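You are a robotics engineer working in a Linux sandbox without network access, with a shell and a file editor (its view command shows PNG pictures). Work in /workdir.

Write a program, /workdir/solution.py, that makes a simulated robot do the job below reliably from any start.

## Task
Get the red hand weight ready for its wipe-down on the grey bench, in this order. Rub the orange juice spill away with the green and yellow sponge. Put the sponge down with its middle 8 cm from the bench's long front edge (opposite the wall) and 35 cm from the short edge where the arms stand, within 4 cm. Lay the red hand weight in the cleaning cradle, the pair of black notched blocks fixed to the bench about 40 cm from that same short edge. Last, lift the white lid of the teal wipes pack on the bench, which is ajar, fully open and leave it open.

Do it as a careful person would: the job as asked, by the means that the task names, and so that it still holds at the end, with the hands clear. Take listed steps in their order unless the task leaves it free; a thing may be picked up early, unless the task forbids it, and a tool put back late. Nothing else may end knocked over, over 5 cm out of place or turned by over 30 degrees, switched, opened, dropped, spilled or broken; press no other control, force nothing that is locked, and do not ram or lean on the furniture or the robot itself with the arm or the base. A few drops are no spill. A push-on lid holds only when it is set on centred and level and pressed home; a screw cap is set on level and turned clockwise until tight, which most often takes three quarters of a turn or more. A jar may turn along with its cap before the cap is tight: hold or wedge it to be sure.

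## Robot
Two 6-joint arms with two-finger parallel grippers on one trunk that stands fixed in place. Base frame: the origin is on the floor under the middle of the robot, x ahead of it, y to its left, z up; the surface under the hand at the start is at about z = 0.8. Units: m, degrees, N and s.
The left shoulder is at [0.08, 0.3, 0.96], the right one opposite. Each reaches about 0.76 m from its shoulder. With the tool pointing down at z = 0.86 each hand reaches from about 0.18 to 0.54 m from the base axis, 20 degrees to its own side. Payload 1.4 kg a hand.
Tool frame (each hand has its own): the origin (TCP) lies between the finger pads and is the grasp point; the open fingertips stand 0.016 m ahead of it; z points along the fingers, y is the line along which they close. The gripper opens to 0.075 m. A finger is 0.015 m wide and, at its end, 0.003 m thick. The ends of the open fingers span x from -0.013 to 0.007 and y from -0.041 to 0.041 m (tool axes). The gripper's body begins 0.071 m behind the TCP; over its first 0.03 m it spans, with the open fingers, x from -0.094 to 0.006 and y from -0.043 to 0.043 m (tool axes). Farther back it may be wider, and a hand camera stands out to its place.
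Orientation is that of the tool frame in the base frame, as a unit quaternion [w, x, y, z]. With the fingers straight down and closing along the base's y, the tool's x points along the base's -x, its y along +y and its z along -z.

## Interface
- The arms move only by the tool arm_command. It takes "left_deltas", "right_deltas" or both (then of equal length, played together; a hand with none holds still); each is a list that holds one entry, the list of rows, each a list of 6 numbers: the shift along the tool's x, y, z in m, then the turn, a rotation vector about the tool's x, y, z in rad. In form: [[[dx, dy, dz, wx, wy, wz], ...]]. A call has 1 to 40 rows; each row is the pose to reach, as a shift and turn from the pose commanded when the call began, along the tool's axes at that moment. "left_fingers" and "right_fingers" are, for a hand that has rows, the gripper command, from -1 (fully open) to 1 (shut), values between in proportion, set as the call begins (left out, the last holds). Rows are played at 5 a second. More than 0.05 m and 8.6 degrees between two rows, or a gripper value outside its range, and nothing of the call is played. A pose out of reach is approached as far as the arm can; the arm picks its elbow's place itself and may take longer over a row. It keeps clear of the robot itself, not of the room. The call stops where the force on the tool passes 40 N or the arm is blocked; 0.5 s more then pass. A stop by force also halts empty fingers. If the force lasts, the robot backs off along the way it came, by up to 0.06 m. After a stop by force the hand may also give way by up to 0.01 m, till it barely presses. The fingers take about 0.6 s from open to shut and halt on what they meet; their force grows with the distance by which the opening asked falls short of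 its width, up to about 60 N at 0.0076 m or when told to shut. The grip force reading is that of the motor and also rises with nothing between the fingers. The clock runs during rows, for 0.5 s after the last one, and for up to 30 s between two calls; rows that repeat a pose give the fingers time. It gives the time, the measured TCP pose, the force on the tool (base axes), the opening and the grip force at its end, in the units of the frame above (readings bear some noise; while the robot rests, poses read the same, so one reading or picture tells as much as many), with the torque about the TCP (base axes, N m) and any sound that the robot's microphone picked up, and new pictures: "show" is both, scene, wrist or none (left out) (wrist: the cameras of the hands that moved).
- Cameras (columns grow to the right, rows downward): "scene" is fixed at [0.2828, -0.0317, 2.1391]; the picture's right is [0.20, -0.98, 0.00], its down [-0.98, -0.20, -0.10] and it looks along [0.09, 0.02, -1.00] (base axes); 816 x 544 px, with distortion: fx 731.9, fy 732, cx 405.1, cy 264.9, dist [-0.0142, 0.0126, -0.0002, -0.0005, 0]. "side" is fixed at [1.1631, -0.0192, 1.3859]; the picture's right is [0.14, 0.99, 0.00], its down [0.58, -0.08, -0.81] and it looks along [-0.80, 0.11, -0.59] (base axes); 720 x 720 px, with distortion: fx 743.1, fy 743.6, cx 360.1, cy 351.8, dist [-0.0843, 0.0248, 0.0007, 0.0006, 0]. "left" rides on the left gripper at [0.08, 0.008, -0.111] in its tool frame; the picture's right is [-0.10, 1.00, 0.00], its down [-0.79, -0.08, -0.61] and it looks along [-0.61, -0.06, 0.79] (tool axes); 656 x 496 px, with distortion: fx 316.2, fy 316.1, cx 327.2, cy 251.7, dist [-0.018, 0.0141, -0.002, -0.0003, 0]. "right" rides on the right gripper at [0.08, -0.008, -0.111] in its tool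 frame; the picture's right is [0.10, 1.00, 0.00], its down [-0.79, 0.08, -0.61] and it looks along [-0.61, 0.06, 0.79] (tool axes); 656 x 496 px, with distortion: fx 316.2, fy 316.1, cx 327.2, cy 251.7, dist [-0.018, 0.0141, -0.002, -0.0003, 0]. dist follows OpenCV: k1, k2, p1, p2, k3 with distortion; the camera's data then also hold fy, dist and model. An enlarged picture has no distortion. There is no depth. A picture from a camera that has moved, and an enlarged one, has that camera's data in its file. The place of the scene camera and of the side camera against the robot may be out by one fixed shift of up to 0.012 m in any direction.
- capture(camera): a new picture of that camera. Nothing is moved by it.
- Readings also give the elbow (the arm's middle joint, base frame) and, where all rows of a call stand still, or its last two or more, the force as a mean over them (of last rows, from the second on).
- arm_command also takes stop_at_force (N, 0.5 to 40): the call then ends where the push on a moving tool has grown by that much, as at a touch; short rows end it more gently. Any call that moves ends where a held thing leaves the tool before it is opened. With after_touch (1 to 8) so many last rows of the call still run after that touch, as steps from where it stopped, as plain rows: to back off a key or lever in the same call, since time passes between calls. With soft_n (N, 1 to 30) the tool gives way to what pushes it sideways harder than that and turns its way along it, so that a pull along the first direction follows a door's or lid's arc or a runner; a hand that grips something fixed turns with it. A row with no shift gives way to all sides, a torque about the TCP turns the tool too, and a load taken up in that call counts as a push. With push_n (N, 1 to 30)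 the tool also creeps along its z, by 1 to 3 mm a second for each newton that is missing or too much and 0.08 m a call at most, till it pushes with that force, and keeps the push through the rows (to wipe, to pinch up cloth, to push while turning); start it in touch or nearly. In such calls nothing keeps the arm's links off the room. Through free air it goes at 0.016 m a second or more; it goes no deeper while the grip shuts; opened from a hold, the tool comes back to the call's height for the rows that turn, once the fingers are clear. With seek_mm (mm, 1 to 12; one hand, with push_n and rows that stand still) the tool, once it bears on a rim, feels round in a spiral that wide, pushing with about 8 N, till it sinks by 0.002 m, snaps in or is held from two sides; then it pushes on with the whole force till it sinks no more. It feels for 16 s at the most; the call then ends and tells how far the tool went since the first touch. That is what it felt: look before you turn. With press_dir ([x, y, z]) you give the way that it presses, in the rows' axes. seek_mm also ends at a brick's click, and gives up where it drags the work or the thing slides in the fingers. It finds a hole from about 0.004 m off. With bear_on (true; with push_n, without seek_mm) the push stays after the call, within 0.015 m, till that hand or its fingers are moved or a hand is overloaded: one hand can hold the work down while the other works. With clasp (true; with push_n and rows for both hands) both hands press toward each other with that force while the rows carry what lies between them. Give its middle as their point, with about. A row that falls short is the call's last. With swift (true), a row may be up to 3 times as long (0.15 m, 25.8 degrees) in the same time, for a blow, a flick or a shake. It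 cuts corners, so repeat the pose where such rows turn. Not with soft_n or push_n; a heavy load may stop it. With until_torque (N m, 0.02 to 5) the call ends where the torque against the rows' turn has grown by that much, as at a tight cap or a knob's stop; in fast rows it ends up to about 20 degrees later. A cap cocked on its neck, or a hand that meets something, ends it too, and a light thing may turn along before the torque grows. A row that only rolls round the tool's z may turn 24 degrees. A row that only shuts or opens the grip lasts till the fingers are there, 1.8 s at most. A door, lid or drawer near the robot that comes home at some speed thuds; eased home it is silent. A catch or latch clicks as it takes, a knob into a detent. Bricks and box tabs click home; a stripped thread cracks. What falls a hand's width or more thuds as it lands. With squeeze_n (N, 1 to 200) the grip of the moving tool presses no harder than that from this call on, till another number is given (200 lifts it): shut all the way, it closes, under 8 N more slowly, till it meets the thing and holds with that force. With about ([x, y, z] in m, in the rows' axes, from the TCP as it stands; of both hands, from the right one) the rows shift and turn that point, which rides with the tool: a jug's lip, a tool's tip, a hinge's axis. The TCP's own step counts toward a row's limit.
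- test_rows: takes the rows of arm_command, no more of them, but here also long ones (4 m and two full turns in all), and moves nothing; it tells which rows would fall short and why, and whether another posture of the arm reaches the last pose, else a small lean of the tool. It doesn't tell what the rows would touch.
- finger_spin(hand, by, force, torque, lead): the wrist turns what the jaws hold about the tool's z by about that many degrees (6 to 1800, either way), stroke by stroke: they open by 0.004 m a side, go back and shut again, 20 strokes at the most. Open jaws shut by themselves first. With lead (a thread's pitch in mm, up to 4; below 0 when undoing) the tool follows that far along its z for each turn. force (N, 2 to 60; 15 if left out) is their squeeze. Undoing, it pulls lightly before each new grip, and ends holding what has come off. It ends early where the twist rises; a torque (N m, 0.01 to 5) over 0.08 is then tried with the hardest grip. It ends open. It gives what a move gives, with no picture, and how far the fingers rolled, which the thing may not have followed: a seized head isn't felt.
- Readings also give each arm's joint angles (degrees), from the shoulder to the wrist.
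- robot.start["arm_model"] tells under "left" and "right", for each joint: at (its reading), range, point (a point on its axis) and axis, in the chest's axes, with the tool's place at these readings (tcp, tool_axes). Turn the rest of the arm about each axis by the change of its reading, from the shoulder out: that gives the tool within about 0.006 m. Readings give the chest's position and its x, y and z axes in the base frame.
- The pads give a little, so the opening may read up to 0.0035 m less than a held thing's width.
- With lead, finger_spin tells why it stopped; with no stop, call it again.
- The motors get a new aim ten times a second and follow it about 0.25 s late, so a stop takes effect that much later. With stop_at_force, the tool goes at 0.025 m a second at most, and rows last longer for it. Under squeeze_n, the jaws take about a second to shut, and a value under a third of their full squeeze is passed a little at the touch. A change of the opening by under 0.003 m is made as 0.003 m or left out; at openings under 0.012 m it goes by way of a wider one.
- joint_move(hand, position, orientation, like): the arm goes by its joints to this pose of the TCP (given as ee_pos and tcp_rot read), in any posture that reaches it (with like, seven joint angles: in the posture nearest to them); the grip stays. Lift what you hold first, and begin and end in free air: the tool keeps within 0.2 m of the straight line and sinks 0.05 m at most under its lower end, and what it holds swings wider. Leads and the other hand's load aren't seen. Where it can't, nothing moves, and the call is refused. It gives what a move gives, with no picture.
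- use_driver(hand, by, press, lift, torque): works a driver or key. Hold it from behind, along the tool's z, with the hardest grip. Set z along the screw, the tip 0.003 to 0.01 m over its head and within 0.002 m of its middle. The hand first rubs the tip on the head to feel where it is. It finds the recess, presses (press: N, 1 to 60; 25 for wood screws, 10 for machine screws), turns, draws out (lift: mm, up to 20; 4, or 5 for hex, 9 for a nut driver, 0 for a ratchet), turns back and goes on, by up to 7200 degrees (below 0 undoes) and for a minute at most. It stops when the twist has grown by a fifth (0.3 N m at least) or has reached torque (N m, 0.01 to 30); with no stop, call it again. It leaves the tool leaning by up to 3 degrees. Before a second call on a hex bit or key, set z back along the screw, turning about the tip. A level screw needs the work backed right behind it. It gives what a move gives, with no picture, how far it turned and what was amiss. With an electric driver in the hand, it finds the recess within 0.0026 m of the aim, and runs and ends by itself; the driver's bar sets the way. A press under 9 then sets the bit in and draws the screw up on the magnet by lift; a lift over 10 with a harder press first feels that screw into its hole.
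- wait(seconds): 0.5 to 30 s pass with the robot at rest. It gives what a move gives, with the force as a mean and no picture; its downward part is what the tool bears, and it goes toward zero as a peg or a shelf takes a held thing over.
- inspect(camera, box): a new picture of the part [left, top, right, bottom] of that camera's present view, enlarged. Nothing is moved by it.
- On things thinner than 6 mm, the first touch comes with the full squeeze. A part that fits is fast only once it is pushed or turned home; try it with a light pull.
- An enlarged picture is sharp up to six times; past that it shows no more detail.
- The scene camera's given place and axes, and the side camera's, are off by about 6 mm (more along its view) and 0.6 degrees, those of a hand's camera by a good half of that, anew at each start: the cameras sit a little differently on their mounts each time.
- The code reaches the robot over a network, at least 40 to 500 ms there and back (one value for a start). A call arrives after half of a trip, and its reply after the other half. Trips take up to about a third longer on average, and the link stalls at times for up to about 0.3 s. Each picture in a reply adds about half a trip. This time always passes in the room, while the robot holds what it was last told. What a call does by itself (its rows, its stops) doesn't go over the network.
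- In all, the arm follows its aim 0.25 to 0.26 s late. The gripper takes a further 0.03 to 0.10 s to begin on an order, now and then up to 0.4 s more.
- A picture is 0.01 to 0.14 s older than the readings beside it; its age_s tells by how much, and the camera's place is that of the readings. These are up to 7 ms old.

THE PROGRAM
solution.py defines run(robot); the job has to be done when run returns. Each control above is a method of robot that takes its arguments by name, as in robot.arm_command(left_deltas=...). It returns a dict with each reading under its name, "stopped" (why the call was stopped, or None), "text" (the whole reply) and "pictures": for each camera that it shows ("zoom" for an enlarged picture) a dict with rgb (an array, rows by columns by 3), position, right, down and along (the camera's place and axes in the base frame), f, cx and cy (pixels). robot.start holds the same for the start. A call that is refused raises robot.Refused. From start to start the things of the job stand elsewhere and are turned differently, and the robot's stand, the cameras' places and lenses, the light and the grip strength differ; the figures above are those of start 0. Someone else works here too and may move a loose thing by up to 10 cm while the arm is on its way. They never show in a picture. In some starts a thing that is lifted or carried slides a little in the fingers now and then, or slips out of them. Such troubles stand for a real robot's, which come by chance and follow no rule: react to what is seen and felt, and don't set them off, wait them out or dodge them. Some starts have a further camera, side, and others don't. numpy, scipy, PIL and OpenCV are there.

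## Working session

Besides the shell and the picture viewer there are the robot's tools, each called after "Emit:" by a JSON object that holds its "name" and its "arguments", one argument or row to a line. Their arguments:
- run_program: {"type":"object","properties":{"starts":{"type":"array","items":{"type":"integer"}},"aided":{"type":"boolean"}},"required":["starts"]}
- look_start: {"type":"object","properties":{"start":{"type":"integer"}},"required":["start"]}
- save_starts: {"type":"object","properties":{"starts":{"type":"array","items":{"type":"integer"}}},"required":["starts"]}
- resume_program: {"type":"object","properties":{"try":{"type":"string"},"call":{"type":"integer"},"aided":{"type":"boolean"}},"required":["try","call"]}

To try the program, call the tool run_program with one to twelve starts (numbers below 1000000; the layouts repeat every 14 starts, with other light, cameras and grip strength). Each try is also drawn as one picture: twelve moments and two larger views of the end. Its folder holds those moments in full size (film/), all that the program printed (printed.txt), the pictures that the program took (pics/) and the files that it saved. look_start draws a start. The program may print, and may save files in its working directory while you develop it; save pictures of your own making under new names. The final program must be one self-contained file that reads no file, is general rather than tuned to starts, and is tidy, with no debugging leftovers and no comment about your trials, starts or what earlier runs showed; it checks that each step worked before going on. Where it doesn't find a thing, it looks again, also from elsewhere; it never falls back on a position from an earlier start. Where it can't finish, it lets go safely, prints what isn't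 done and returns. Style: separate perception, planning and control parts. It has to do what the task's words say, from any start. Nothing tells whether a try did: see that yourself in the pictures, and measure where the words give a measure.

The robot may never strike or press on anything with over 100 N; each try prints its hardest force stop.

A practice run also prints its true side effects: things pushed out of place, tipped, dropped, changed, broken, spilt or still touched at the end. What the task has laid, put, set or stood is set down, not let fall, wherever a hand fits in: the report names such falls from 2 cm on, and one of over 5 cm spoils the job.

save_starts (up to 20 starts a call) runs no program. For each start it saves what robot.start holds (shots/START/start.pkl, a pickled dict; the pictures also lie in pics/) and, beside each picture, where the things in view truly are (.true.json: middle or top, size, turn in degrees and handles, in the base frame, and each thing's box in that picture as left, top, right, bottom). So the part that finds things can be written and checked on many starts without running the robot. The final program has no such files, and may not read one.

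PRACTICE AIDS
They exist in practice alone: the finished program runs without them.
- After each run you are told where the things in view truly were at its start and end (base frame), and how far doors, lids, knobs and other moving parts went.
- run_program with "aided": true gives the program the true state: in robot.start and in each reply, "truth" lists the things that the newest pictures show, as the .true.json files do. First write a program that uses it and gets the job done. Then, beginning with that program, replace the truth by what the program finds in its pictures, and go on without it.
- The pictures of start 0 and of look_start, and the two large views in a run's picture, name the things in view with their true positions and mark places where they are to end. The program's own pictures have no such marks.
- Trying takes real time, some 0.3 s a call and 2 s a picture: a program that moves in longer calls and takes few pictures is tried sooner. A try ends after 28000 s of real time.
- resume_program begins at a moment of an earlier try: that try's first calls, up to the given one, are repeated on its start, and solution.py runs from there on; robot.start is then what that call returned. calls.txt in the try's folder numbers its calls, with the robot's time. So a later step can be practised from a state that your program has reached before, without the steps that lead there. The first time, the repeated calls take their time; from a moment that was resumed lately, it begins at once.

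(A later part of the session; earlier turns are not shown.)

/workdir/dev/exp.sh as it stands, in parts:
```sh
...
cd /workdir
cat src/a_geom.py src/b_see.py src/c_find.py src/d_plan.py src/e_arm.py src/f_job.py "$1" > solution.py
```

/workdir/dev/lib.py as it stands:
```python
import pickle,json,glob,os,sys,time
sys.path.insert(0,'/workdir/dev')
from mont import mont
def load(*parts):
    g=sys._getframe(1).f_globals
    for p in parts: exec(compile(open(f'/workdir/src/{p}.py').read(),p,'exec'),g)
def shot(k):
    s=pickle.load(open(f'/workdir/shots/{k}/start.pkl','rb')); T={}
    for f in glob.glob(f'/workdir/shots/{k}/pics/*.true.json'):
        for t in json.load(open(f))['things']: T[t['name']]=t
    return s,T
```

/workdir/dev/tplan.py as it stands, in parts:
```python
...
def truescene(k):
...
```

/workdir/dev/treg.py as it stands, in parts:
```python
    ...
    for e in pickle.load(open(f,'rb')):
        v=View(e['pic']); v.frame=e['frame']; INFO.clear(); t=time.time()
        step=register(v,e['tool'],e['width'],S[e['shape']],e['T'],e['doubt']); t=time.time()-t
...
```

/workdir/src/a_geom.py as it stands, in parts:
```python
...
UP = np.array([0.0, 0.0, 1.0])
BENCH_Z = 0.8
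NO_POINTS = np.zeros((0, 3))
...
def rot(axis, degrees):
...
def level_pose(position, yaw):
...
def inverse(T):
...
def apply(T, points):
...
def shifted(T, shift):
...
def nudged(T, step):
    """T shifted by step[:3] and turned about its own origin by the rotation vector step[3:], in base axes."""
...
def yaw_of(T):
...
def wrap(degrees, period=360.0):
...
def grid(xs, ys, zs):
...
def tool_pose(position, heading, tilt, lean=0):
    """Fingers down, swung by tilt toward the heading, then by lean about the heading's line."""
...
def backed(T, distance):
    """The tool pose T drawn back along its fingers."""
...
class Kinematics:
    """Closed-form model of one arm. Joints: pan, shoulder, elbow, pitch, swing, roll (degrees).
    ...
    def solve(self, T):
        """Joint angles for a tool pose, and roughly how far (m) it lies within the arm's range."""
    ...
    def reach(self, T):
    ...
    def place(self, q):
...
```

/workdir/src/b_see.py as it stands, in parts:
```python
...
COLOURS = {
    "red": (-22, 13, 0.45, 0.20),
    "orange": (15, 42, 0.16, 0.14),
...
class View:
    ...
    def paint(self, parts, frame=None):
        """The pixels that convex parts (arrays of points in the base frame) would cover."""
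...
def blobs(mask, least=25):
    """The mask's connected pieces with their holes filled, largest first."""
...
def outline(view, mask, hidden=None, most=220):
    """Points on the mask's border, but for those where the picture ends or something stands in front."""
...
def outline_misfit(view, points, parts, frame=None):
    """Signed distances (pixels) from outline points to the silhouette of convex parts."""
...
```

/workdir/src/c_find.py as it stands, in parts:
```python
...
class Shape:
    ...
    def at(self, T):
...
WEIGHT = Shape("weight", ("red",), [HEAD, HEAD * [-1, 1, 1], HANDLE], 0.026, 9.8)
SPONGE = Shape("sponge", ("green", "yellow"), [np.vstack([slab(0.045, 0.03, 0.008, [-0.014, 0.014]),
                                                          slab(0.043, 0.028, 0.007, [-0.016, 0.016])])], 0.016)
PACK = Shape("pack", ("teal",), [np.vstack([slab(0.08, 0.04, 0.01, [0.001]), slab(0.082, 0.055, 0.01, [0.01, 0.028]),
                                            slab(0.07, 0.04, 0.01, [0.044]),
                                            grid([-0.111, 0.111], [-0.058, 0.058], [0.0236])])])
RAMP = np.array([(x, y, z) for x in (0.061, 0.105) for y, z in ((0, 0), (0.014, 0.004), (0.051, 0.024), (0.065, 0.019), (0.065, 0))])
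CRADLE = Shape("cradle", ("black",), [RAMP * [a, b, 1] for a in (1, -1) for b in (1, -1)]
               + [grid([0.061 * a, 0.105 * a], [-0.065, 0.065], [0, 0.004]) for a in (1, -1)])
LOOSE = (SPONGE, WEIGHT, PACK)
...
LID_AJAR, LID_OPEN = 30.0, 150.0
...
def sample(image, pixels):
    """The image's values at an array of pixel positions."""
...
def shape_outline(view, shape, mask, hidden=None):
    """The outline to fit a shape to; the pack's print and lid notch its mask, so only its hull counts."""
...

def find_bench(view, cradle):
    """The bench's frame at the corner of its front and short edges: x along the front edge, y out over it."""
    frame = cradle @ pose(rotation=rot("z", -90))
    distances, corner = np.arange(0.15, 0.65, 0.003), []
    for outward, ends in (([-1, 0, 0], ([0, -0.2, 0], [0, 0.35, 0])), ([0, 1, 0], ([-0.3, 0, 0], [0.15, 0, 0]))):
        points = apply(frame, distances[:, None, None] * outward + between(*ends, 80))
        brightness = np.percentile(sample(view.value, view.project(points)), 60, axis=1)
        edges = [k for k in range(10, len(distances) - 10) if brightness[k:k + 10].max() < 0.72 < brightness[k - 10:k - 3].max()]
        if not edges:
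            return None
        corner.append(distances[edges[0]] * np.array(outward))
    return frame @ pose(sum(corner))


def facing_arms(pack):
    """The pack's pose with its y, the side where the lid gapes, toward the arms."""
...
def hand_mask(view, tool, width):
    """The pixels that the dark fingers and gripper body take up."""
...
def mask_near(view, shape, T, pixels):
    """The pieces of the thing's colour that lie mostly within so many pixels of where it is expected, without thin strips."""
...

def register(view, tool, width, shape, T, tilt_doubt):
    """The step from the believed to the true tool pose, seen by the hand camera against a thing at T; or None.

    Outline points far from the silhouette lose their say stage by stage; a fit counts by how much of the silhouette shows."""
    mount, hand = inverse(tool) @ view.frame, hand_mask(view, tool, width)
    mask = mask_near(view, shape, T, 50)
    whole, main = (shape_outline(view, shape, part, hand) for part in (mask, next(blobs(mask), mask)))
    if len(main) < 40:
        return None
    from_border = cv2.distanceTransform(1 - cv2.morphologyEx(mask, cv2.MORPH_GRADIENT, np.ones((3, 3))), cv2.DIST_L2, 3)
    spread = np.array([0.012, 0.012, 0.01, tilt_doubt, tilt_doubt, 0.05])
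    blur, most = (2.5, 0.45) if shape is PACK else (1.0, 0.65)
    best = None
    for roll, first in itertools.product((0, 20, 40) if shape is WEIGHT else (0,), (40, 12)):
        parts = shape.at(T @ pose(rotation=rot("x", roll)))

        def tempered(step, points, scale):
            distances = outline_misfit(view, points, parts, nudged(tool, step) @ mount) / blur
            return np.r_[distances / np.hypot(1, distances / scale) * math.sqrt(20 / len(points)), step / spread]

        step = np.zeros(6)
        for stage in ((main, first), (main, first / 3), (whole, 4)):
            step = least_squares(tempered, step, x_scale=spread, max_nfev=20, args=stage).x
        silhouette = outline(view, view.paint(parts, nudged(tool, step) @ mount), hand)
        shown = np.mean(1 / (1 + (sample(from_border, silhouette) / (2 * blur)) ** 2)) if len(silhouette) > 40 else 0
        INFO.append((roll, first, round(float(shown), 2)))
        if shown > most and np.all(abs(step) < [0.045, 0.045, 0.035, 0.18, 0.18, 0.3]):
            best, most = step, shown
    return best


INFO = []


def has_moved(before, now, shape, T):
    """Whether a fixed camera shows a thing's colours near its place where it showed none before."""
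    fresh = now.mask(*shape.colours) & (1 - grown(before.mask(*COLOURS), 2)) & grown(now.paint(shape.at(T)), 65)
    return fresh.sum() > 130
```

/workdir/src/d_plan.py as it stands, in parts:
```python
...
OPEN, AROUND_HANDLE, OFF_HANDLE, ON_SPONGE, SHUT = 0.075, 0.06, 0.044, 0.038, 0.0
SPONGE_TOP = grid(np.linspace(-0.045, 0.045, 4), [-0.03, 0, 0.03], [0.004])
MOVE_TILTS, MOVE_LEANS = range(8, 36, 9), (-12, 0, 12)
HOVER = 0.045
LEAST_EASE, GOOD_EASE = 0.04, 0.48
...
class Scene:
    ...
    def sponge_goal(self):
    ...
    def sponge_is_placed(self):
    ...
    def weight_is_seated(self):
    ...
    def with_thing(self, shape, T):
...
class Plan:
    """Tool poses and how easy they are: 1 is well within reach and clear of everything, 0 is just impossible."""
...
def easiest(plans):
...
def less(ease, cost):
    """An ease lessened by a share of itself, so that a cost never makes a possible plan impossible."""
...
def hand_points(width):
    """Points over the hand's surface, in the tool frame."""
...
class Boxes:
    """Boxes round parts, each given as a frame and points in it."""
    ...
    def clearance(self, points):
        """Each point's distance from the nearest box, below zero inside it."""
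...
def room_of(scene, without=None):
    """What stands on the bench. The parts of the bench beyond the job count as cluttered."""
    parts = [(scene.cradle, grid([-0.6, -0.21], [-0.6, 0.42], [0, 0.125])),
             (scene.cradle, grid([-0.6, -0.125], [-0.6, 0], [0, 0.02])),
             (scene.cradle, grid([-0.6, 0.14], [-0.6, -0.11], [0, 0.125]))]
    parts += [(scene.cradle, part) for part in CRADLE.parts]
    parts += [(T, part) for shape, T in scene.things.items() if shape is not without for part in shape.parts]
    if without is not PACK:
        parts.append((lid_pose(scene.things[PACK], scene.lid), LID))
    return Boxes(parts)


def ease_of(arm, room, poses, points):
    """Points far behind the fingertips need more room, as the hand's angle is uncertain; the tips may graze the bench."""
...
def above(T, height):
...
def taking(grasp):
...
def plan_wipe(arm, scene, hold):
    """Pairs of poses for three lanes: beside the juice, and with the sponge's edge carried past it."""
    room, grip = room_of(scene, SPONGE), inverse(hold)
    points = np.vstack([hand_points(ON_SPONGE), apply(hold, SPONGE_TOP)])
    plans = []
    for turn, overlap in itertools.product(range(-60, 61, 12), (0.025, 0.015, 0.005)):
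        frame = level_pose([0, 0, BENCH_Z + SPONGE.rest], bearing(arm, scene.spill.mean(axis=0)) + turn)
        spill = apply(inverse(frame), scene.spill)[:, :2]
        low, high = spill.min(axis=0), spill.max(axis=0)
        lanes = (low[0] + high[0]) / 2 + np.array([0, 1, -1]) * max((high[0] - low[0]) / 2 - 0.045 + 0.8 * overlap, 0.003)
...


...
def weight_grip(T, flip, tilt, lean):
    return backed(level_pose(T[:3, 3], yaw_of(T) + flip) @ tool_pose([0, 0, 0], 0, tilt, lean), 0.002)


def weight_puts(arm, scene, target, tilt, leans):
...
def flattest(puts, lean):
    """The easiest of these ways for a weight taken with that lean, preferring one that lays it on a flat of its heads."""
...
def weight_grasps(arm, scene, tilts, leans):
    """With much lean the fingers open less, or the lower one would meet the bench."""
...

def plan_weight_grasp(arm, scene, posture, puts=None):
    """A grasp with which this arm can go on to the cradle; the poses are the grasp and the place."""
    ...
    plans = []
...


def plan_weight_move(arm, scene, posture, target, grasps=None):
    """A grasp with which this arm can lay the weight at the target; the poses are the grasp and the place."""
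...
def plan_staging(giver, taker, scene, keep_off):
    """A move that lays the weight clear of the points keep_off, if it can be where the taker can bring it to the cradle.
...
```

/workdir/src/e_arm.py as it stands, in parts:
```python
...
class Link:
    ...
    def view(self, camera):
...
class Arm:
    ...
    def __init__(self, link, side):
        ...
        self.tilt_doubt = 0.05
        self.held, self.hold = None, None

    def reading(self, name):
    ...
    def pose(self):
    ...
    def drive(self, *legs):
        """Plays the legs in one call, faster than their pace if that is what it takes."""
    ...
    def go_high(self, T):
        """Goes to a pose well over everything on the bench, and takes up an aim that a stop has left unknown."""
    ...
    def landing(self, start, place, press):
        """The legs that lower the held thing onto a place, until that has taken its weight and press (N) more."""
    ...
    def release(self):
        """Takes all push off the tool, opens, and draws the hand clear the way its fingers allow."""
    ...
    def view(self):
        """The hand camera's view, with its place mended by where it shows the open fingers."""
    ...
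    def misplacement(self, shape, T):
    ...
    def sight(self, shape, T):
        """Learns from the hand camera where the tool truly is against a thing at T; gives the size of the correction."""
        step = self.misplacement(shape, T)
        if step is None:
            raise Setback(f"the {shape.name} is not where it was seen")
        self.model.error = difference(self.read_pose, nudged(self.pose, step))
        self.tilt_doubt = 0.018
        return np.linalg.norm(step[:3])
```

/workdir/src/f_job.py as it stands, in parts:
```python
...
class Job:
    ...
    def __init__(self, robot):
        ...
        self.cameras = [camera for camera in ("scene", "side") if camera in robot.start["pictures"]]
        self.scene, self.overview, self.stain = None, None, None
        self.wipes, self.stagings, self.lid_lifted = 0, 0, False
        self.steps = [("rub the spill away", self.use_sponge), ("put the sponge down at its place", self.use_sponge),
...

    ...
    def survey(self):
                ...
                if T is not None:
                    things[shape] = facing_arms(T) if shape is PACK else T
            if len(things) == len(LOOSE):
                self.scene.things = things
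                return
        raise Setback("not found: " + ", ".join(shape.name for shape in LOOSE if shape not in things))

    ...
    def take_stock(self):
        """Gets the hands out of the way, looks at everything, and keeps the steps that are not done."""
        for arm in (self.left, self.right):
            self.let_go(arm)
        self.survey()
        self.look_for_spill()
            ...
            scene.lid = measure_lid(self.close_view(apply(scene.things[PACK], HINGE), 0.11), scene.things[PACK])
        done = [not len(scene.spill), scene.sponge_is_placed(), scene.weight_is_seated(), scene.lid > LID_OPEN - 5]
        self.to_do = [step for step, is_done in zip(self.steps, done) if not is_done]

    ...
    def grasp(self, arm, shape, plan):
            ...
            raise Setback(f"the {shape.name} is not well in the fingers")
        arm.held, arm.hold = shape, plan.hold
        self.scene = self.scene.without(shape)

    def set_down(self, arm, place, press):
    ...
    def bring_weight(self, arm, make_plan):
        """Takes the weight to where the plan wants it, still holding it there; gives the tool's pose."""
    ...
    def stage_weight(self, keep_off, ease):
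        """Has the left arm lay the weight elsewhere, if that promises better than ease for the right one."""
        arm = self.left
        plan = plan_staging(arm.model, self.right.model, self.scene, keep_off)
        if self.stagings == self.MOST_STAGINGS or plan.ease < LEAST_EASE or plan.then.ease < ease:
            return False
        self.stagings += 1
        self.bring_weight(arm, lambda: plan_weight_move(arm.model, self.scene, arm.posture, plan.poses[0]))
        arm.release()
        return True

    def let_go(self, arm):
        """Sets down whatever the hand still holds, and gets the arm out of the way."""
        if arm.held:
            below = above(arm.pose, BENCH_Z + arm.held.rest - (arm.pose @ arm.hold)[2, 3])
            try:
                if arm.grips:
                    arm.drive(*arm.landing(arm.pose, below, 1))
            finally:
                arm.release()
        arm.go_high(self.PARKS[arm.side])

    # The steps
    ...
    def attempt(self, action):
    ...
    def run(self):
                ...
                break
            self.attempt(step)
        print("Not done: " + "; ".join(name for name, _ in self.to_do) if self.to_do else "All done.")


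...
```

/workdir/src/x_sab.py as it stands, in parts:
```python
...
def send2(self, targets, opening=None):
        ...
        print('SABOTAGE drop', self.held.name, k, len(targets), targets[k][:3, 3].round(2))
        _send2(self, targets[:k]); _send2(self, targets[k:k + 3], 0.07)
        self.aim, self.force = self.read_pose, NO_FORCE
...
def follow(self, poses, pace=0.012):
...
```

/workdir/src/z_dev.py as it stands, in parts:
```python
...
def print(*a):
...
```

View /tmp/r1.png

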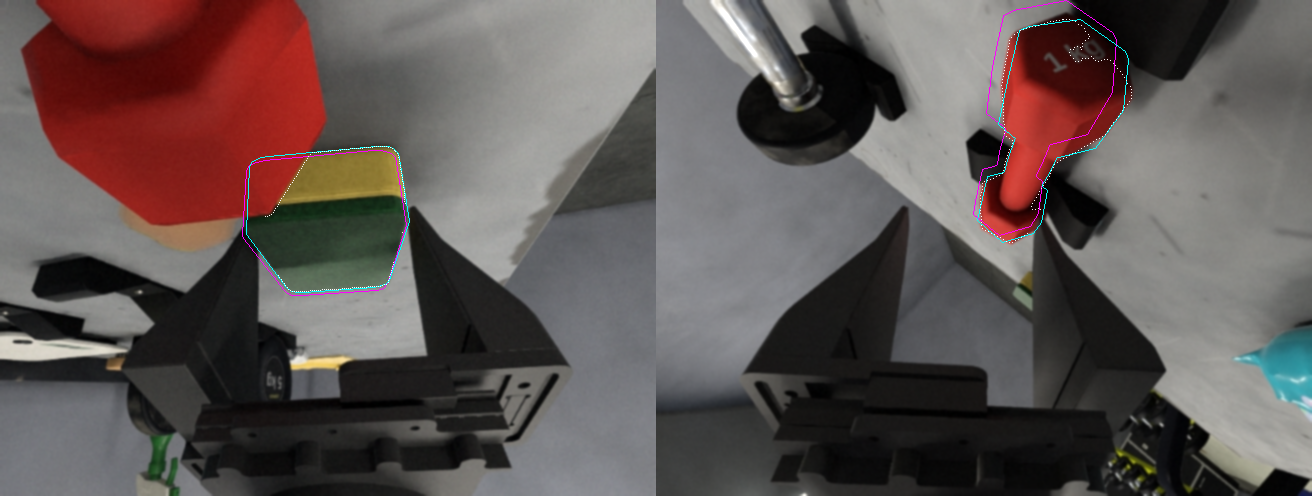

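```bash
cd /workdir; python3 - <<'E'
s=open('src/c_find.py').read()
a=s.index('def register('); b=s.index('def has_moved(')
new='''def register(view, tool, width, shape, T, tilt_doubt):
    """The step from the believed to the true tool pose, seen by the hand camera against a thing at T; or None.

    Outline points far from the silhouette lose their say stage by stage; a fit counts by how much of the silhouette shows."""
    mount, mask = inverse(tool) @ view.frame, mask_near(view, shape, T, 50)
    others = view.mask(*(colour for other in LOOSE if other is not shape for colour in other.colours))
    hidden = hand_mask(view, tool, width) | others & (1 - mask)
    whole, main = (shape_outline(view, shape, part, hidden) for part in (mask, next(blobs(mask), mask)))
    if len(main) < 40:
        return None
    from_border = cv2.distanceTransform(1 - cv2.morphologyEx(mask, cv2.MORPH_GRADIENT, np.ones((3, 3))), cv2.DIST_L2, 3)
    spread = np.array([0.012, 0.012, 0.01, tilt_doubt, tilt_doubt, 0.05])
    blur, least_shown = (2.5, 0.45) if shape is PACK else (1.0, 0.65)
    fits = []
    for roll, first in itertools.product((0, 20, 40) if shape is WEIGHT else (0,), (40, 12)):
        parts = shape.at(T @ pose(rotation=rot("x", roll)))

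        def tempered(step, points, scale):
            distances = outline_misfit(view, points, parts, nudged(tool, step) @ mount) / blur
            return np.r_[distances / np.hypot(1, distances / scale) * math.sqrt(20 / len(points)), step / spread]

        step = np.zeros(6)
        for stage in ((main, first), (main, first / 3), (whole, 4)):
            step = least_squares(tempered, step, x_scale=spread, max_nfev=20, args=stage).x
        silhouette = outline(view, view.paint(parts, nudged(tool, step) @ mount), hidden)
        shown = np.mean(1 / (1 + (sample(from_border, silhouette) / (2 * blur)) ** 2)) if len(silhouette) > 40 else 0
        INFO.append((roll, first, round(float(shown), 2)))
        if shown > least_shown and np.all(abs(step) < [0.045, 0.045, 0.035, 0.18, 0.18, 0.3]):
            fits.append((shown - 0.004 * np.sum((step / spread) ** 2) - 0.02 * bool(roll), step))
    return max(fits, key=lambda fit: fit[0])[1] if fits else None


INFO = []


'''
open('src/c_find.py','w').write(s[:a]+new+s[b:])
E
cd dev; sed -i "s/^S={/if len(sys.argv)>3: exec(sys.argv[3])\nS={/; s/        v=View(e\['pic'\]); v.frame=e\['frame'\]; INFO/        if len(sys.argv)>4 and e['shape']!=sys.argv[4]: continue\n&/; s/^    a=np.array(\(.*\)); print/    a=np.array(\1)\n    if len(a): print/" treg.py; export OMP_NUM_THREADS=1; python3 treg.py 0 1 > /tmp/a.txt & (python3 treg.py 0 1 "COLOURS['red']=(-22,13,0.45,0.10)" weight;  python3 treg.py 0 1 "COLOURS['red']=(-22,13,0.55,0.06)" weight) > /tmp/b.txt; wait; cat /tmp/a.txt; echo; cat /tmp/b.txt | cut -c1-200
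```

```text
014_start8 8 weight shown 0.99 old True new (array([-9.5, -9.1, 10.7]), array([-2.4, -3.4, -1.6])) d [-6.   3.3 -2.4]
015_start4 56 weight shown 0.88 old True new (array([ 16.4, -11.7,  -6.9]), array([-5. ,  1. , -0.5])) d [ 2.2  0.1 -2. ]
017_start6 22 sponge shown 0.73 old True new (array([  2.2,  26. , -26.5]), array([-0.6,  2.4, -0.9])) d [ 3.1 -0.9 -1.5]
017_start6 25 sponge shown 0.73 old True new (array([-1.7, -3. ,  1.9]), array([1.2, 1.5, 2. ])) d [-2.4 -0.2 -0.9]
022_start28 51 sponge shown 1.0 old True new (array([-0.1, -1.2,  1.8]), array([-0.2, -0.3,  0.1])) d [-7.3 -1.8 -4.9]
022_start28 57 sponge shown 1.0 old True new (array([0.1, 0.5, 2.6]), array([-0.1, -0.4,  0.1])) d [-6.3 -1.5 -4.3]
022_start28 64 sponge shown 1.0 old True new (array([0.3, 1.4, 2.5]), array([-0.3, -0.5,  0.3])) d [-6.7 -1.5 -4.7]
022_start28 139 weight shown 0.77 old False new (array([ 4.7, -3.5,  0.5]), array([-1.4, -1.6,  0.7])) d None
022_start28 146 weight shown 0.78 old False new (array([ 4.4, -2.9, -0.1]), array([-1.4, -1.6,  0.9])) d None
022_start28 153 weight shown 0.76 old False new (array([ 4.2, -3.6,  0. ]), array([-1.5, -1.6,  0.6])) d None
022_start28 160 weight shown 0.77 old False new (array([ 4.2, -4.1, -0.1]), array([-1.5, -1.8,  0.6])) d None
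022_start28 167 weight shown 0.76 old False new (array([ 3.8, -4.2,  0. ]), array([-1.4, -1.7,  0.7])) d None
022_start28 174 weight shown 0.75 old False new (array([ 4.5, -4.8,  0.5]), array([-1.4, -1.5,  0.7])) d None
022_start36 7 weight shown 0.99 old True new (array([1.6, 0.8, 7.9]), array([-2.7, -3.7, -2.3])) d [-2.   1.1 -1.1]
sponge 163 [[0.73, 0.97, 0.99, 1.0, 1.0], [0.15, 0.16, 0.19, 0.28, 0.51], [0.01, 0.04, 0.15, 0.42, 8.94]]
weight 129 [[0.75, 0.92, 0.97, 0.99, 0.99], [0.68, 0.77, 1.15, 1.77, 2.5], [0.01, 0.04, 0.15, 0.47, 7.24]]
pack 51 [[0.57, 0.6, 0.62, 0.65, 0.66], [0.15, 0.16, 0.19, 0.29, 0.4], [0.04, 0.19, 0.46, 0.97, 2.75]]

014_start8 8 weight shown 0.99 old True new (array([-9.7, -9.1, 10.7]), array([-2.4, -3.6, -1.5])) d [-5.9  3.4 -2.4]
015_start4 56 weight shown 0.98 old True new (array([ 16.9, -10.1,  -8.1]), array([-4.8,  1.1, -0.5])) d [ 3.8  0.2 -3.2]
021_start24 69 weight shown 0.99 old True new (array([  5.1, -14.7,  -9.8]), array([-3.5,  3.4, -1.2])) d [ 2.  -1.  -1.3]
022_start36 119 weight shown 0.92 old True new (array([-0.2,  2.7,  2.7]), array([ 0. , -0.5, -0.6])) d [ 1.6 -1.9 -2.3]
weight 129 [[0.81, 0.96, 0.98, 0.99, 1.0], [0.63, 1.03, 1.41, 1.86, 2.36], [0.02, 0.14, 0.49, 1.76, 7.26]]
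014_start8 8 weight shown 0.99 old True new (array([-9.9, -8.6, 11.8]), array([-2.3, -3.5, -1.5])) d [-5.3  3.4 -1.4]
015_start4 56 weight shown 0.99 old True new (array([ 17.6, -10.7,  -7.1]), array([-4.7,  1.5, -0.3])) d [ 3.5 -0.5 -2.2]
018_start10 83 weight shown 0.99 old True new (array([-9.2, 13. , 11.7]), array([1.6, 0.8, 0.4])) d [ 0.8 -0.3  2.2]
021_start20 60 weight shown 0.91 old True new (array([-2.9,  8.8,  3.2]), array([-1.1,  1. , -1.2])) d [-0.1 -0.3  2.3]
022_start36 119 weight shown 0.95 old True new (array([-0.1,  2.7,  2.2]), array([ 0.3, -1. , -0. ])) d [ 1.7 -2.  -2.8]
weight 129 [[0.83, 0.95, 0.98, 0.99, 1.0], [0.61, 0.78, 1.1, 1.36, 1.8], [0.35, 0.57, 1.02, 1.93, 6.47]]
```

```bash
cd /workdir/dev; ls; cat tsim.py; ls ../shots | wc -l
```

```text
build.sh
c_old.py
calib.pkl
calib.py
calib2.py
col.py
droop.py
exp.sh
fit1.py
fit2.py
fit3.py
lib.py
m1.png
m2.png
m3.png
mkreg.py
mont.py
mount.pkl
packview.py
reach.py
reach2.py
regset
seg.py
showcalls.py
showlanded.py
showlid.py
showlog.py
showreg.py
showtruth.py
t10.py
t11.py
t2.py
t3.py
t4.py
t5.py
t6.py
t7.py
t8.py
t9.py
tab.py
tfind.py
theight.py
tips.py
tips2.py
tlat.py
tplan.py
treg.py
treg2.py
tsim.py
from tplan import *
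import random
BODY={WEIGHT:grid(np.linspace(-.083,.083,8),[-.03,0,.03],[-.015]),SPONGE:grid(np.linspace(-.045,.045,5),[-.03,0,.03],[0]),PACK:grid(np.linspace(-.11,.11,8),[-.058,0,.058],[.012])}
def shove(sc,shape,rng):
    parts=[(sc.cradle,p) for p in CRADLE.parts]+[(T,p) for s,T in sc.things.items() if s is not shape for p in s.parts]
    c=sc.cradle[:3,3]*[1,1,0]
    parts+=[(pose(c+[dx,dy,.8]),grid([-r,r],[-r,r],[0,.1])) for dx,dy,r in ((-.32,-.27,.04),(-.2,-.27,.035))]
    room=Boxes(parts)
    for _ in range(200):
        a=rng.uniform(0,6.283); d=rng.uniform(.04,.1); T=shifted(sc.things[shape],[d*math.cos(a),d*math.sin(a),0]); p=apply(T,BODY[shape])
        if room.clearance(p).min()>.012 and all(sc.on_bench(x,.005) for x in p) and (not len(sc.spill) or Boxes([(T,q) for q in shape.parts]).clearance(sc.spill+[0,0,.012]).min()>0): return sc.with_thing(shape,T)
    return sc
def sim(k,seed):
    rng=random.Random(seed); s,sc=truescene(k); L,R=Kinematics(s,'left'),Kinematics(s,'right')
    for K in (L,R): K.error=np.r_[[rng.gauss(0,.009) for _ in range(3)],[rng.gauss(0,.04) for _ in range(3)]]
    ql=L.solve(tool_pose([.3,.5,1],40,20))[0]; qr=R.solve(tool_pose([.3,-.3,1.02],0,20))[0]
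    when=rng.choice(['S','W0','W1','P']); log=[f'{k} #{seed} {when}']; st=[0]; least=[1]
    def note(n,e): log.append(f'{n} {e:.2f}'); least[0]=min(least[0],e)
    def stage(sc,keep,ease):
        p=plan_staging(L,R,sc,keep)
        if st[0]==5 or p.ease<LEAST_EASE or p.then.ease<ease: log.append('nostage'); return None
        st[0]+=1; note('stage',p.ease); return sc.with_thing(WEIGHT,p.poses[0])
    if when=='S': sc=shove(sc,SPONGE,rng)
    if when=='W0': sc=shove(sc,WEIGHT,rng)
    log.append(f'S {P(sc.things[SPONGE])} W {P(sc.things[WEIGHT])}')
    for t in range(9):
        bare=sc.without(WEIGHT); p=plan_sponge(L,sc,ql); fr=plan_sponge(L,bare,ql) if p.ease<GOOD_EASE else p
        if fr.ease>max(p.ease,0)+.1:
            n=stage(sc,sponge_sweep(L,bare,fr),-math.inf)
            if n: sc=n; continue
        if p.ease<LEAST_EASE: return f'FAIL sponge {p.ease:.2f} bare {fr.ease:.2f} | '+' | '.join(log)
        if p.hold is None:
            note('turn',p.ease); T=p.then.poses[0]@p.then.hold; sc=sc.with_thing(SPONGE,level_pose([*T[:2,3],.816],yaw_of(T))); continue
        note('sponge',p.ease); break
    else: return 'FAIL loop | '+' | '.join(log)
    sc=replace(sc.with_thing(SPONGE,level_pose(sc.sponge_goal(),-5)),spill=NO_POINTS)
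    for t in range(9):
        p=plan_weight_grasp(R,sc,qr)
        if p.ease<GOOD_EASE:
            n=stage(sc,NO_POINTS,p.ease+.1)
            if n: sc=n; continue
        if when=='W1' and p.ease>LEAST_EASE: when=''; sc=shove(sc,WEIGHT,rng); log.append(f'W {P(sc.things[WEIGHT])}'); continue
        if p.ease<LEAST_EASE: return f'FAIL weight {p.ease:.2f} | '+' | '.join(log)
        note('weight',p.ease); break
    else: return 'FAIL loop | '+' | '.join(log)
    sc=sc.with_thing(WEIGHT,sc.cradle@SEAT)
    if when=='P': sc=shove(sc,PACK,rng); log.append(f'P {P(sc.things[PACK])}')
    e=max(plan_lid(K,sc).ease for K in (L,R)); note('lid',e)
    return ('FAIL lid' if e<0 else 'LOW' if least[0]<.25 else 'ok')+' | '+' | '.join(log)
if __name__=='__main__':
    from multiprocessing import Pool
    seeds=[int(a) for a in sys.argv[1:]]
    if len(seeds)==2: seeds=range(*seeds)
    with Pool(2) as pool:
        for r in pool.starmap(sim,[(i%14,i) for i in seeds],1): print(r)
20
```

```bash
cd /workdir; python3 - <<'E'
def sub(f, *pairs):
    s=open(f).read()
    for a,b in pairs:
        assert s.count(a)==1,(f,a,s.count(a))
        s=s.replace(a,b)
    open(f,'w').write(s)
sub('src/b_see.py',('"red": (-22, 13, 0.45, 0.20)','"red": (-22, 13, 0.45, 0.12)'))
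sub('src/c_find.py',
('''        INFO.append((roll, first, round(float(shown), 2)))
''',''),('''INFO = []


''',''),
('''RAMP = np.array([(x, y, z) for x in (0.061, 0.105) for y, z in ((0, 0), (0.014, 0.004), (0.051, 0.024), (0.065, 0.019), (0.065, 0))])
''','''NOTCH = np.array([(0, 0), (0.014, 0.004), (0.051, 0.024), (0.065, 0.019), (0.065, 0)])
RAMP = np.array([(x, y, z) for x in (0.061, 0.105) for y, z in NOTCH])
'''),
('''def find_bench(''','''def borne_by(cradle, T):
    """The weight's level pose T, raised and pitched as far as the blocks under it require."""
    body = np.vstack(WEIGHT.parts)
    x, y, z = apply(inverse(cradle) @ T, body).T
    ground = np.where((abs(abs(x) - 0.083) < 0.018) & (abs(y) < 0.061), np.interp(abs(y), *NOTCH.T), 0)
    slopes = np.linspace(-0.3, 0.3, 61)
    lifts = (ground - z - slopes[:, None] * body[:, 0]).max(axis=1)
    return shifted(T, lifts.min() * UP) @ pose(rotation=rot("y", -math.degrees(slopes[lifts.argmin()])))


def find_bench('''))
sub('src/d_plan.py',
('MOVE_TILTS, MOVE_LEANS = range(8, 36, 9), (-12, 0, 12)','MOVE_TILTS, MOVE_LEANS = range(8, 36, 9), range(-36, 37, 12)'),
('''    parts += [(scene.cradle, part) for part in CRADLE.parts]
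''','''    for turn, side in itertools.product((0, 180), (1, -1)):
        half = scene.cradle @ level_pose([0, 0, 0], turn)
        parts.append((half @ pose([0, *NOTCH[1]], rot("x", 28)), grid([0.061 * side, 0.105 * side], [0, 0.042], [-0.015, 0])))
        parts.append((half, grid([0.061 * side, 0.105 * side], [0.045, 0.065], [0, 0.022])))
'''),
('''    return backed(level_pose(T[:3, 3], yaw_of(T) + flip) @ tool_pose([0, 0, 0], 0, tilt, lean), 0.002)''',
 '''    return backed(T @ tool_pose([0, 0, 0], flip, tilt, lean), 0.002)'''),
('''    plans = []
    for grasp in grasps or weight_grasps(arm, scene, MOVE_TILTS, MOVE_LEANS):
        put = easiest(weight_puts(arm, scene, target, grasp.tilt, [grasp.lean]))
''','''    puts, plans = {tilt: weight_puts(arm, scene, target, tilt, MOVE_LEANS) for tilt in MOVE_TILTS}, []
    for grasp in grasps or weight_grasps(arm, scene, MOVE_TILTS, MOVE_LEANS):
        put = flattest(puts[grasp.tilt], grasp.lean)
'''))
E
cat dev/tplan.py | head -30
cat > dev/tdrop.py <<'E'
from tplan import *
import random
def sim(k,seed):
    rng=random.Random(seed); s,sc=truescene(k); L,R=Kinematics(s,'left'),Kinematics(s,'right')
    for K in (L,R): K.error=np.r_[[rng.gauss(0,.009) for _ in range(3)],[rng.gauss(0,.04) for _ in range(3)]]
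    qr=R.solve(tool_pose([.3,-.3,1.02],0,20))[0]
    sc=replace(sc.with_thing(SPONGE,level_pose(sc.sponge_goal(),-5)),spill=NO_POINTS)
    p=plan_weight_grasp(R,sc,qr)
    if p.ease<GOOD_EASE:
        st=plan_staging(L,R,sc,NO_POINTS); sc=sc.with_thing(WEIGHT,st.poses[0]); p=plan_weight_grasp(R,sc,qr)
    f=rng.uniform(0.05,1.1); qa,qb=R.reach(p.poses[0])[0],R.reach(p.poses[1])[0]
    W=R.place(qa+min(f,1)*(qb-qa))@p.hold
    T=level_pose([W[0,3]+rng.gauss(0,.015),W[1,3]+rng.gauss(0,.015),.826],yaw_of(W)+rng.gauss(0,15))
    pack=Boxes([(sc.things[PACK],PACK.parts[0])])
    if pack.clearance(apply(T,np.vstack(WEIGHT.parts))).min()<-.015: return 'PACK',f'{k} f {f:.2f}'
    T=borne_by(sc.cradle,T); sc=sc.with_thing(WEIGHT,T); rel=inverse(sc.cradle)@T
    log=f'{k} #{seed} f {f:.2f} W {T[:3,3].round(3)} yaw {yaw_of(T):.0f} rel {rel[:3,3].round(3)} {wrap(yaw_of(rel),180):.0f} pitch {math.degrees(math.asin(T[2,0])):.0f}'
    t=time.time()
    for n in range(4):
        p=plan_weight_grasp(R,sc,qr); log+=f' | R {p.ease:.2f}'
        if p.ease<GOOD_EASE:
            for name,G in (('L',L),('R',R)):
                st=plan_staging(G,R,sc,NO_POINTS)
                if st.ease>LEAST_EASE and st.then.ease>p.ease+.1: break
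            else: st=None
            if st: sc=sc.with_thing(WEIGHT,st.poses[0]); log+=f' stage{name} {st.ease:.2f}'; continue
        return 'ok' if p.ease>LEAST_EASE else 'FAIL',log+f' {time.time()-t:.0f}s'
    return 'LOOP',log
if __name__=='__main__':
    from multiprocessing import Pool
    with Pool(2) as pool: rs=pool.starmap(sim,[(i%14,i) for i in range(int(sys.argv[1]),int(sys.argv[2]))],1)
    for r in rs:
        if r[0] not in ('ok','PACK') or len(sys.argv)>3: print(*r)
    print(collections.Counter(r[0] for r in rs), sum('stageL' in r[1] for r in rs), sum('stageR' in r[1] for r in rs))
E
cd dev; time OMP_NUM_THREADS=1 python3 tdrop.py 0 140
```

```text
from lib import *
load('a_geom','b_see','c_find','d_plan')
from tfind import truepose
def truescene(k):
    s,T=shot(k); W,S=truepose(T); c=np.array(T['right cleaning cradle']['top'])*[1,1,0]+[0,0,.8]
    sp=c+[-.08,.2,0]+np.array([(.038*math.cos(a),.044*math.sin(a),0) for a in np.arange(0,6.28,.3)])
    return s,Scene(pose(c+[-.4,.4,0]),level_pose(c,90),{WEIGHT:W,SPONGE:S,PACK:level_pose([*T['wipes pack']['centre'][:2],.8],90)},sp)
def desc(arm,p):
    if not len(p.poses): return 'none'
    T=p.poses[0]; return f'{p.ease:.2f} q{arm.reach(T)[0].round().astype(int)} tilt {math.degrees(math.acos(-T[2,2])):.0f}'+(' TURN' if p.then else '')
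def P(T): return 'None' if T is None else f'{T[:2,3].round(2)} {yaw_of(T):.0f}'
def un(p): return (p.poses[0] if len(p.poses) else None,p.ease,p.then.ease)
def study(s,sc,name):
    L,R=Kinematics(s,'left'),Kinematics(s,'right'); t0=time.time()
    ql=L.solve(tool_pose([.3,.5,1],40,20))[0]; qr=R.solve(tool_pose([.3,-.3,1.02],0,20))[0]
    p=plan_sponge(L,sc,ql); o=f'{name} S {P(sc.things[SPONGE])} W {P(sc.things[WEIGHT])}: '+desc(L,p); e1=p.ease
    if p.ease<GOOD_EASE:
        bare=plan_sponge(L,sc.without(WEIGHT),ql); o+=f' bare {bare.ease:.2f}'
        if bare.ease>max(0,p.ease)+0.1:
            sw=sponge_sweep(L,sc.without(WEIGHT),bare); opts=[(g,*un(plan_staging(g,R,sc,sw))) for g in (L,R)]
            for g,t,a,b in opts: o+=f' | {"LR"[g is R]} {P(t)} {a:.2f} {b:.2f}'+('' if t is None else f' -> {plan_sponge(L,sc.with_thing(WEIGHT,t),ql).ease:.2f}')
            g,t,a,b=max(opts,key=lambda x:min(x[2],GOOD_EASE)+np.clip(x[3],0,GOOD_EASE))
            if t is not None: sc=sc.with_thing(WEIGHT,t); e1=min(a,plan_sponge(L,sc,ql).ease)
    print(o,f'{time.time()-t0:.1f}s'); t0=time.time()
    sc=replace(sc.with_thing(SPONGE,level_pose(sc.sponge_goal(),-5)),spill=np.zeros((0,3))); puts=cradle_puts(R,sc)
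    p=plan_weight_grasp(R,sc,qr,puts); o='      weight '+desc(R,p); e2=p.ease
    if p.ease>0:
        qs=[R.reach(T)[0] for T in p.poses]; o+=f' t{p.tilt} l{p.lean} put {qs[1].round()} sag '+str([round(1000*np.linalg.norm((R.forward(q+R.sag(q,9.8*UP))-R.forward(q))[:3,3])) for q in qs])
    if p.ease<GOOD_EASE:
        t,a,b=un(plan_staging(L,R,sc,np.zeros((0,3)))); o+=f' STAGE {P(t)} {a:.2f} {b:.2f}'; e2=max(e2,min(a,b))
FAIL 1 #1 f 0.85 W [ 0.657 -0.012  0.835] yaw -95 rel [0.048 0.023 0.035] -5 pitch -6 | R -inf 1s
FAIL 6 #6 f 0.82 W [ 0.674 -0.04   0.837] yaw 93 rel [0.07  0.056 0.037] 3 pitch -2 | R -inf 1s
FAIL 10 #10 f 1.10 W [ 0.759 -0.052  0.842] yaw 78 rel [ 0.008 -0.029  0.042] -12 pitch 3 | R -inf 0s
FAIL 2 #16 f 0.83 W [ 0.674 -0.021  0.837] yaw -53 rel [0.089 0.056 0.037] 37 pitch -8 | R -inf 0s
FAIL 5 #47 f 0.56 W [0.574 0.046 0.826] yaw 91 rel [0.106 0.156 0.026] 1 pitch 0 | R -inf 0s
FAIL 11 #53 f 0.83 W [0.687 0.012 0.837] yaw 93 rel [0.072 0.043 0.037] 3 pitch -1 | R -inf 0s
FAIL 2 #72 f 0.45 W [0.576 0.026 0.826] yaw 97 rel [0.136 0.154 0.026] 7 pitch 0 | R -inf 0s
FAIL 6 #76 f 0.88 W [ 0.71  -0.054  0.826] yaw -85 rel [0.056 0.02  0.026] 5 pitch 0 | R -inf 1s
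FAIL 6 #90 f 0.82 W [ 0.692 -0.035  0.833] yaw -29 rel [0.075 0.038 0.033] 61 pitch -5 | R -inf 0s
FAIL 12 #96 f 0.34 W [0.515 0.043 0.826] yaw 2 rel [0.153 0.215 0.026] -88 pitch 0 | R -inf 1s
FAIL 7 #119 f 0.90 W [ 0.662 -0.054  0.826] yaw -99 rel [0.056 0.018 0.026] -9 pitch 0 | R -inf 0s
Counter({'ok': 103, 'PACK': 26, 'FAIL': 11}) 40 6
real	6m52.814s
user	13m32.929s
sys	0m1.096s
```

```bash
cd /workdir; cat > dev/sub.py <<'E'
def sub(f, *pairs):
    f='/workdir/src/'+f+'.py'; s=open(f).read()
    for a,b in pairs:
        assert s.count(a)==1,(f,a,s.count(a))
        s=s.replace(a,b)
    open(f,'w').write(s)
E
cd dev; python3 - <<'E'
from sub import sub
sub('d_plan',
('''    """With much lean the fingers open less, or the lower one would meet the bench."""
    room, T = room_of(scene, WEIGHT), scene.things[WEIGHT]
    for lean in leans:
        opening = AROUND_HANDLE if abs(lean) < 28 else OFF_HANDLE
        points, cost = hand_points(opening), abs(lean) / 300 + 12 * (AROUND_HANDLE - opening)
        for flip, tilt in itertools.product((0, 180), tilts):
            grasp = weight_grip(T, flip, tilt, lean)
            ease = ease_of(arm, room, taking(grasp), points)
            if ease > 0:
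                yield Plan(less(ease, cost + abs(tilt - 28) / 300), [grasp], opening, inverse(grasp) @ T,
                           backed(grasp, 0.035), tilt, lean)
''','''    """With much lean or little room the fingers open less, and at worst go less deep, lest one meet the bench or a block."""
    room, T = room_of(scene, WEIGHT), scene.things[WEIGHT]
    points = {opening: hand_points(opening) for opening in (AROUND_HANDLE, OFF_HANDLE)}
    manners = [(AROUND_HANDLE, 0.0, 0.0), (OFF_HANDLE, 0.0, 0.2), (OFF_HANDLE, 0.006, 0.7)]
    for lean, flip, tilt in itertools.product(leans, (0, 180), tilts):
        for opening, shallower, cost in manners[abs(lean) > 28:]:
            grasp = backed(weight_grip(T, flip, tilt, lean), shallower)
            ease = ease_of(arm, room, taking(grasp), points[opening])
            if ease > 0:
                yield Plan(less(ease, cost + (abs(lean) + abs(tilt - 28)) / 500), [grasp], opening, inverse(grasp) @ T,
                           backed(grasp, 0.035), tilt, lean)
            if not -1 < ease < LEAST_EASE:
                break
'''))
E
sed -i 's/for i in range(int(sys.argv\[1\]),int(sys.argv\[2\]))\]/for i in eval(sys.argv[1])]/; s/len(sys.argv)>3/len(sys.argv)>2/' tdrop.py; time OMP_NUM_THREADS=1 python3 tdrop.py 1,6,10,16,47,53,72,76,90,96,119 v
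```

```text
FAIL 1 #1 f 0.85 W [ 0.657 -0.012  0.835] yaw -95 rel [0.048 0.023 0.035] -5 pitch -6 | R 0.03 5s
ok 6 #6 f 0.82 W [ 0.674 -0.04   0.837] yaw 93 rel [0.07  0.056 0.037] 3 pitch -2 | R 0.01 stageL 0.06 | R 0.59 28s
FAIL 10 #10 f 1.10 W [ 0.759 -0.052  0.842] yaw 78 rel [ 0.008 -0.029  0.042] -12 pitch 3 | R -inf 0s
FAIL 2 #16 f 0.83 W [ 0.674 -0.021  0.837] yaw -53 rel [0.089 0.056 0.037] 37 pitch -8 | R -inf 0s
FAIL 5 #47 f 0.56 W [0.574 0.046 0.826] yaw 91 rel [0.106 0.156 0.026] 1 pitch 0 | R -inf 1s
FAIL 11 #53 f 0.83 W [0.687 0.012 0.837] yaw 93 rel [0.072 0.043 0.037] 3 pitch -1 | R -inf 0s
ok 2 #72 f 0.45 W [0.576 0.026 0.826] yaw 97 rel [0.136 0.154 0.026] 7 pitch 0 | R -inf stageL 0.12 | R 0.59 26s
FAIL 6 #76 f 0.88 W [ 0.71  -0.054  0.826] yaw -85 rel [0.056 0.02  0.026] 5 pitch 0 | R -inf 1s
FAIL 6 #90 f 0.82 W [ 0.692 -0.035  0.833] yaw -29 rel [0.075 0.038 0.033] 61 pitch -5 | R -inf 0s
FAIL 12 #96 f 0.34 W [0.515 0.043 0.826] yaw 2 rel [0.153 0.215 0.026] -88 pitch 0 | R -inf 9s
FAIL 7 #119 f 0.90 W [ 0.662 -0.054  0.826] yaw -99 rel [0.056 0.018 0.026] -9 pitch 0 | R -inf 1s
Counter({'FAIL': 9, 'ok': 2}) 2 0
real	0m40.907s
user	1m16.877s
sys	0m0.333s
```

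```bash
cd /workdir/dev; python3 - <<'E'
from sub import sub
s=open('/workdir/src/d_plan.py').read()
a=s.index('    """With much lean or little room'); b=s.index('def plan_weight_grasp(')
s=s[:a]+'''    """With much lean the fingers open less, or the lower one would meet the bench."""
    room, T = room_of(scene, WEIGHT), scene.things[WEIGHT]
    for lean in leans:
        opening = AROUND_HANDLE if abs(lean) < 28 else OFF_HANDLE
        points, cost = hand_points(opening), abs(lean) / 300 + 12 * (AROUND_HANDLE - opening)
        for flip, tilt in itertools.product((0, 180), tilts):
            grasp = weight_grip(T, flip, tilt, lean)
            ease = ease_of(arm, room, taking(grasp), points)
            if ease > 0:
                yield Plan(less(ease, cost + abs(tilt - 28) / 300), [grasp], opening, inverse(grasp) @ T,
                           backed(grasp, 0.035), tilt, lean)


'''+s[b:]
open('/workdir/src/d_plan.py','w').write(s)
sub('e_arm',
('''        self.held, self.hold = None, None
''','''        self.held, self.hold, self.taken_at = None, None, None
'''),
('''        """Learns from the hand camera where the tool truly is against a thing at T; gives the size of the correction."""
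        step = self.misplacement(shape, T)
        if step is None:
''','''        """Learns from the hand camera where the tool truly is against a thing at T; gives the size of the correction.

        If the thing can't be made out, the hand looks again from higher up and from either side."""
        start, step = self.pose, self.misplacement(shape, T)
        for aside in (0.0, 0.02, -0.02):
            if step is None:
                self.follow([above(shifted(start, aside * start[:3, 1]), 0.03)])
                step = self.misplacement(shape, T)
        if step is None:
'''))
sub('f_job',
('''        self.scene, self.overview, self.stain = None, None, None
''','''        self.scene, self.overview, self.stain, self.fallen = None, None, None, None
'''),
('''                    things[shape] = facing_arms(T) if shape is PACK else T
            if len(things) == len(LOOSE):
                self.scene.things = things
                return
''','''                    things[shape] = T
            if len(things) == len(LOOSE):
                self.scene.things = {**things, PACK: facing_arms(things[PACK]), WEIGHT: borne_by(self.scene.cradle, things[WEIGHT])}
                return
'''),
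('''        """Gets the hands out of the way, looks at everything, and keeps the steps that are not done."""
''','''        """Gets the hands out of the way, looks at everything, and keeps the steps that are not done.

        What has merely fallen into its place doesn't count as set down there."""
'''),
('''        done = [not len(scene.spill), scene.sponge_is_placed(), scene.weight_is_seated(), scene.lid > LID_OPEN - 5]
''','''        done = [not len(scene.spill), scene.sponge_is_placed() and self.fallen is not SPONGE,
                scene.weight_is_seated() and self.fallen is not WEIGHT, scene.lid > LID_OPEN - 5]
'''),
('''        arm.held, arm.hold = shape, plan.hold
''','''        arm.held, arm.hold, arm.taken_at = shape, plan.hold, plan.poses[0]
'''),
('''        """Has the left arm lay the weight elsewhere, if that promises better than ease for the right one."""
        arm = self.left
        plan = plan_staging(arm.model, self.right.model, self.scene, keep_off)
        if self.stagings == self.MOST_STAGINGS or plan.ease < LEAST_EASE or plan.then.ease < ease:
            return False
        self.stagings += 1
        self.bring_weight(arm, lambda: plan_weight_move(arm.model, self.scene, arm.posture, plan.poses[0]))
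        arm.release()
        return True
''','''        """Lays the weight elsewhere, if that promises better than ease for the right arm; tells whether it did."""
        for arm in (self.left, self.right) if self.stagings < self.MOST_STAGINGS else ():
            plan = plan_staging(arm.model, self.right.model, self.scene, keep_off)
            if plan.ease > LEAST_EASE and plan.then.ease >= ease:
                self.stagings += 1
                self.bring_weight(arm, lambda: plan_weight_move(arm.model, self.scene, arm.posture, plan.poses[0]))
                arm.release()
                return True
        return False
'''),
('''        """Sets down whatever the hand still holds, and gets the arm out of the way."""
        if arm.held:
            below = above(arm.pose, BENCH_Z + arm.held.rest - (arm.pose @ arm.hold)[2, 3])
            try:
                if arm.grips:
                    arm.drive(*arm.landing(arm.pose, below, 1))
            finally:
                arm.release()
        arm.go_high(self.PARKS[arm.side])
''','''        """Sets what the hand still holds back where it came from, or else straight down, and gets the arm out of the way."""
        if arm.held:
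            if arm.grips and not self.attempt(lambda: self.set_down(arm, arm.taken_at, press=1)) and arm.grips:
                below = above(arm.pose, BENCH_Z + arm.held.rest - (arm.pose @ arm.hold)[2, 3])
                self.attempt(lambda: arm.drive(*arm.landing(arm.pose, below, 1)))
            if not arm.grips:
                self.fallen = arm.held
            arm.release()
        arm.go_high(self.PARKS[arm.side])
'''),
('''                break
            self.attempt(step)
''','''                break
            self.fallen = None
            self.attempt(step)
'''))
E
sed -n 1,30p tfind.py; cd ..; sed -i 's/_send2(self, targets\[:k\]); _send2(self, targets\[k:k + 3\], 0.07)/_send2(self, targets[:k]) or _send2(self, targets[k:k + 3], 0.07)/' src/x_sab.py
```

```text
from lib import *
load('a_geom','b_see','c_find')
def truepose(T):
    w=T['hand weight'];s=T['sponge'];c=np.array(s['corners']);e1=c[1]-c[0];e2=c[2]-c[1]
    e=e1 if np.linalg.norm(e1)>np.linalg.norm(e2) else e2
    return level_pose(w['centre'],w['yaw']+90),level_pose(s['centre'],math.degrees(math.atan2(e[1],e[0])))
if __name__=='__main__':
  cam=sys.argv[1]; M=pickle.load(open('dev/mount.pkl','rb'))
  for k in sorted(map(int,os.listdir('shots'))):
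    s,T=shot(k); W,S=truepose(T); t0=time.time()
    if cam=='hand':
        for side in('left','right'):
            v=View(s['pictures'][side]); tl=pose(s[side+'_ee_pos'],Rotation.from_quat(np.roll(s[side+'_tcp_rot'],-1)).as_matrix())
            m,c=find_mount(v,tl,s[side+'_width']); print(k,side,((m-inverse(tl)@v.frame)[:3,3]*1000).round(1),round(c,2),(M.get((side,k),np.zeros(3))*1000).round(1),end=' | ')
        print(); continue
    if cam not in s['pictures']: continue
    v=View(s['pictures'][cam]); C=find_cradle(v)
    if C is None: print(k,'no cradle'); continue
    c=np.array(T['right cleaning cradle']['top']); off=C[:2,3]-c[:2]; B=find_bench(v,C); out=f'{k} off {(off*1000).round()} yaw {yaw_of(C):.1f}'
    out+=f' corner {None if B is None else ((B[:2,3]-C[:2,3])*1000).round()}'
    within=lambda p:0.2<p[0]<0.9 and -0.3<p[1]<0.45; cov=[]
    for sh,G in((SPONGE,S),(WEIGHT,W),(PACK,level_pose(T['wipes pack']['centre'],90))):
        X=find(v,sh,within); out+=f' {sh.name} '+('None' if X is None else f'{((X[:2,3]-G[:2,3]-off)*1000).round()} {wrap(yaw_of(X)-yaw_of(G),180):.1f}')
        if X is not None: cov+=sh.at(X)
    if X is not None: out+=f' lid {measure_lid(v,facing_arms(X))[0]}'; cov.append(apply(lid_pose(facing_arms(X),30),LID_RIM))
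    sp=find_spill(v,within,cov); out+=f' spill {((sp.min(0)+sp.max(0))[:2]*500-C[:2,3]*1000).round()} {(np.ptp(sp,axis=0)[:2]*1000).round()}' if len(sp) else ' nospill'
    print(out,f'{time.time()-t0:.1f}s')
```

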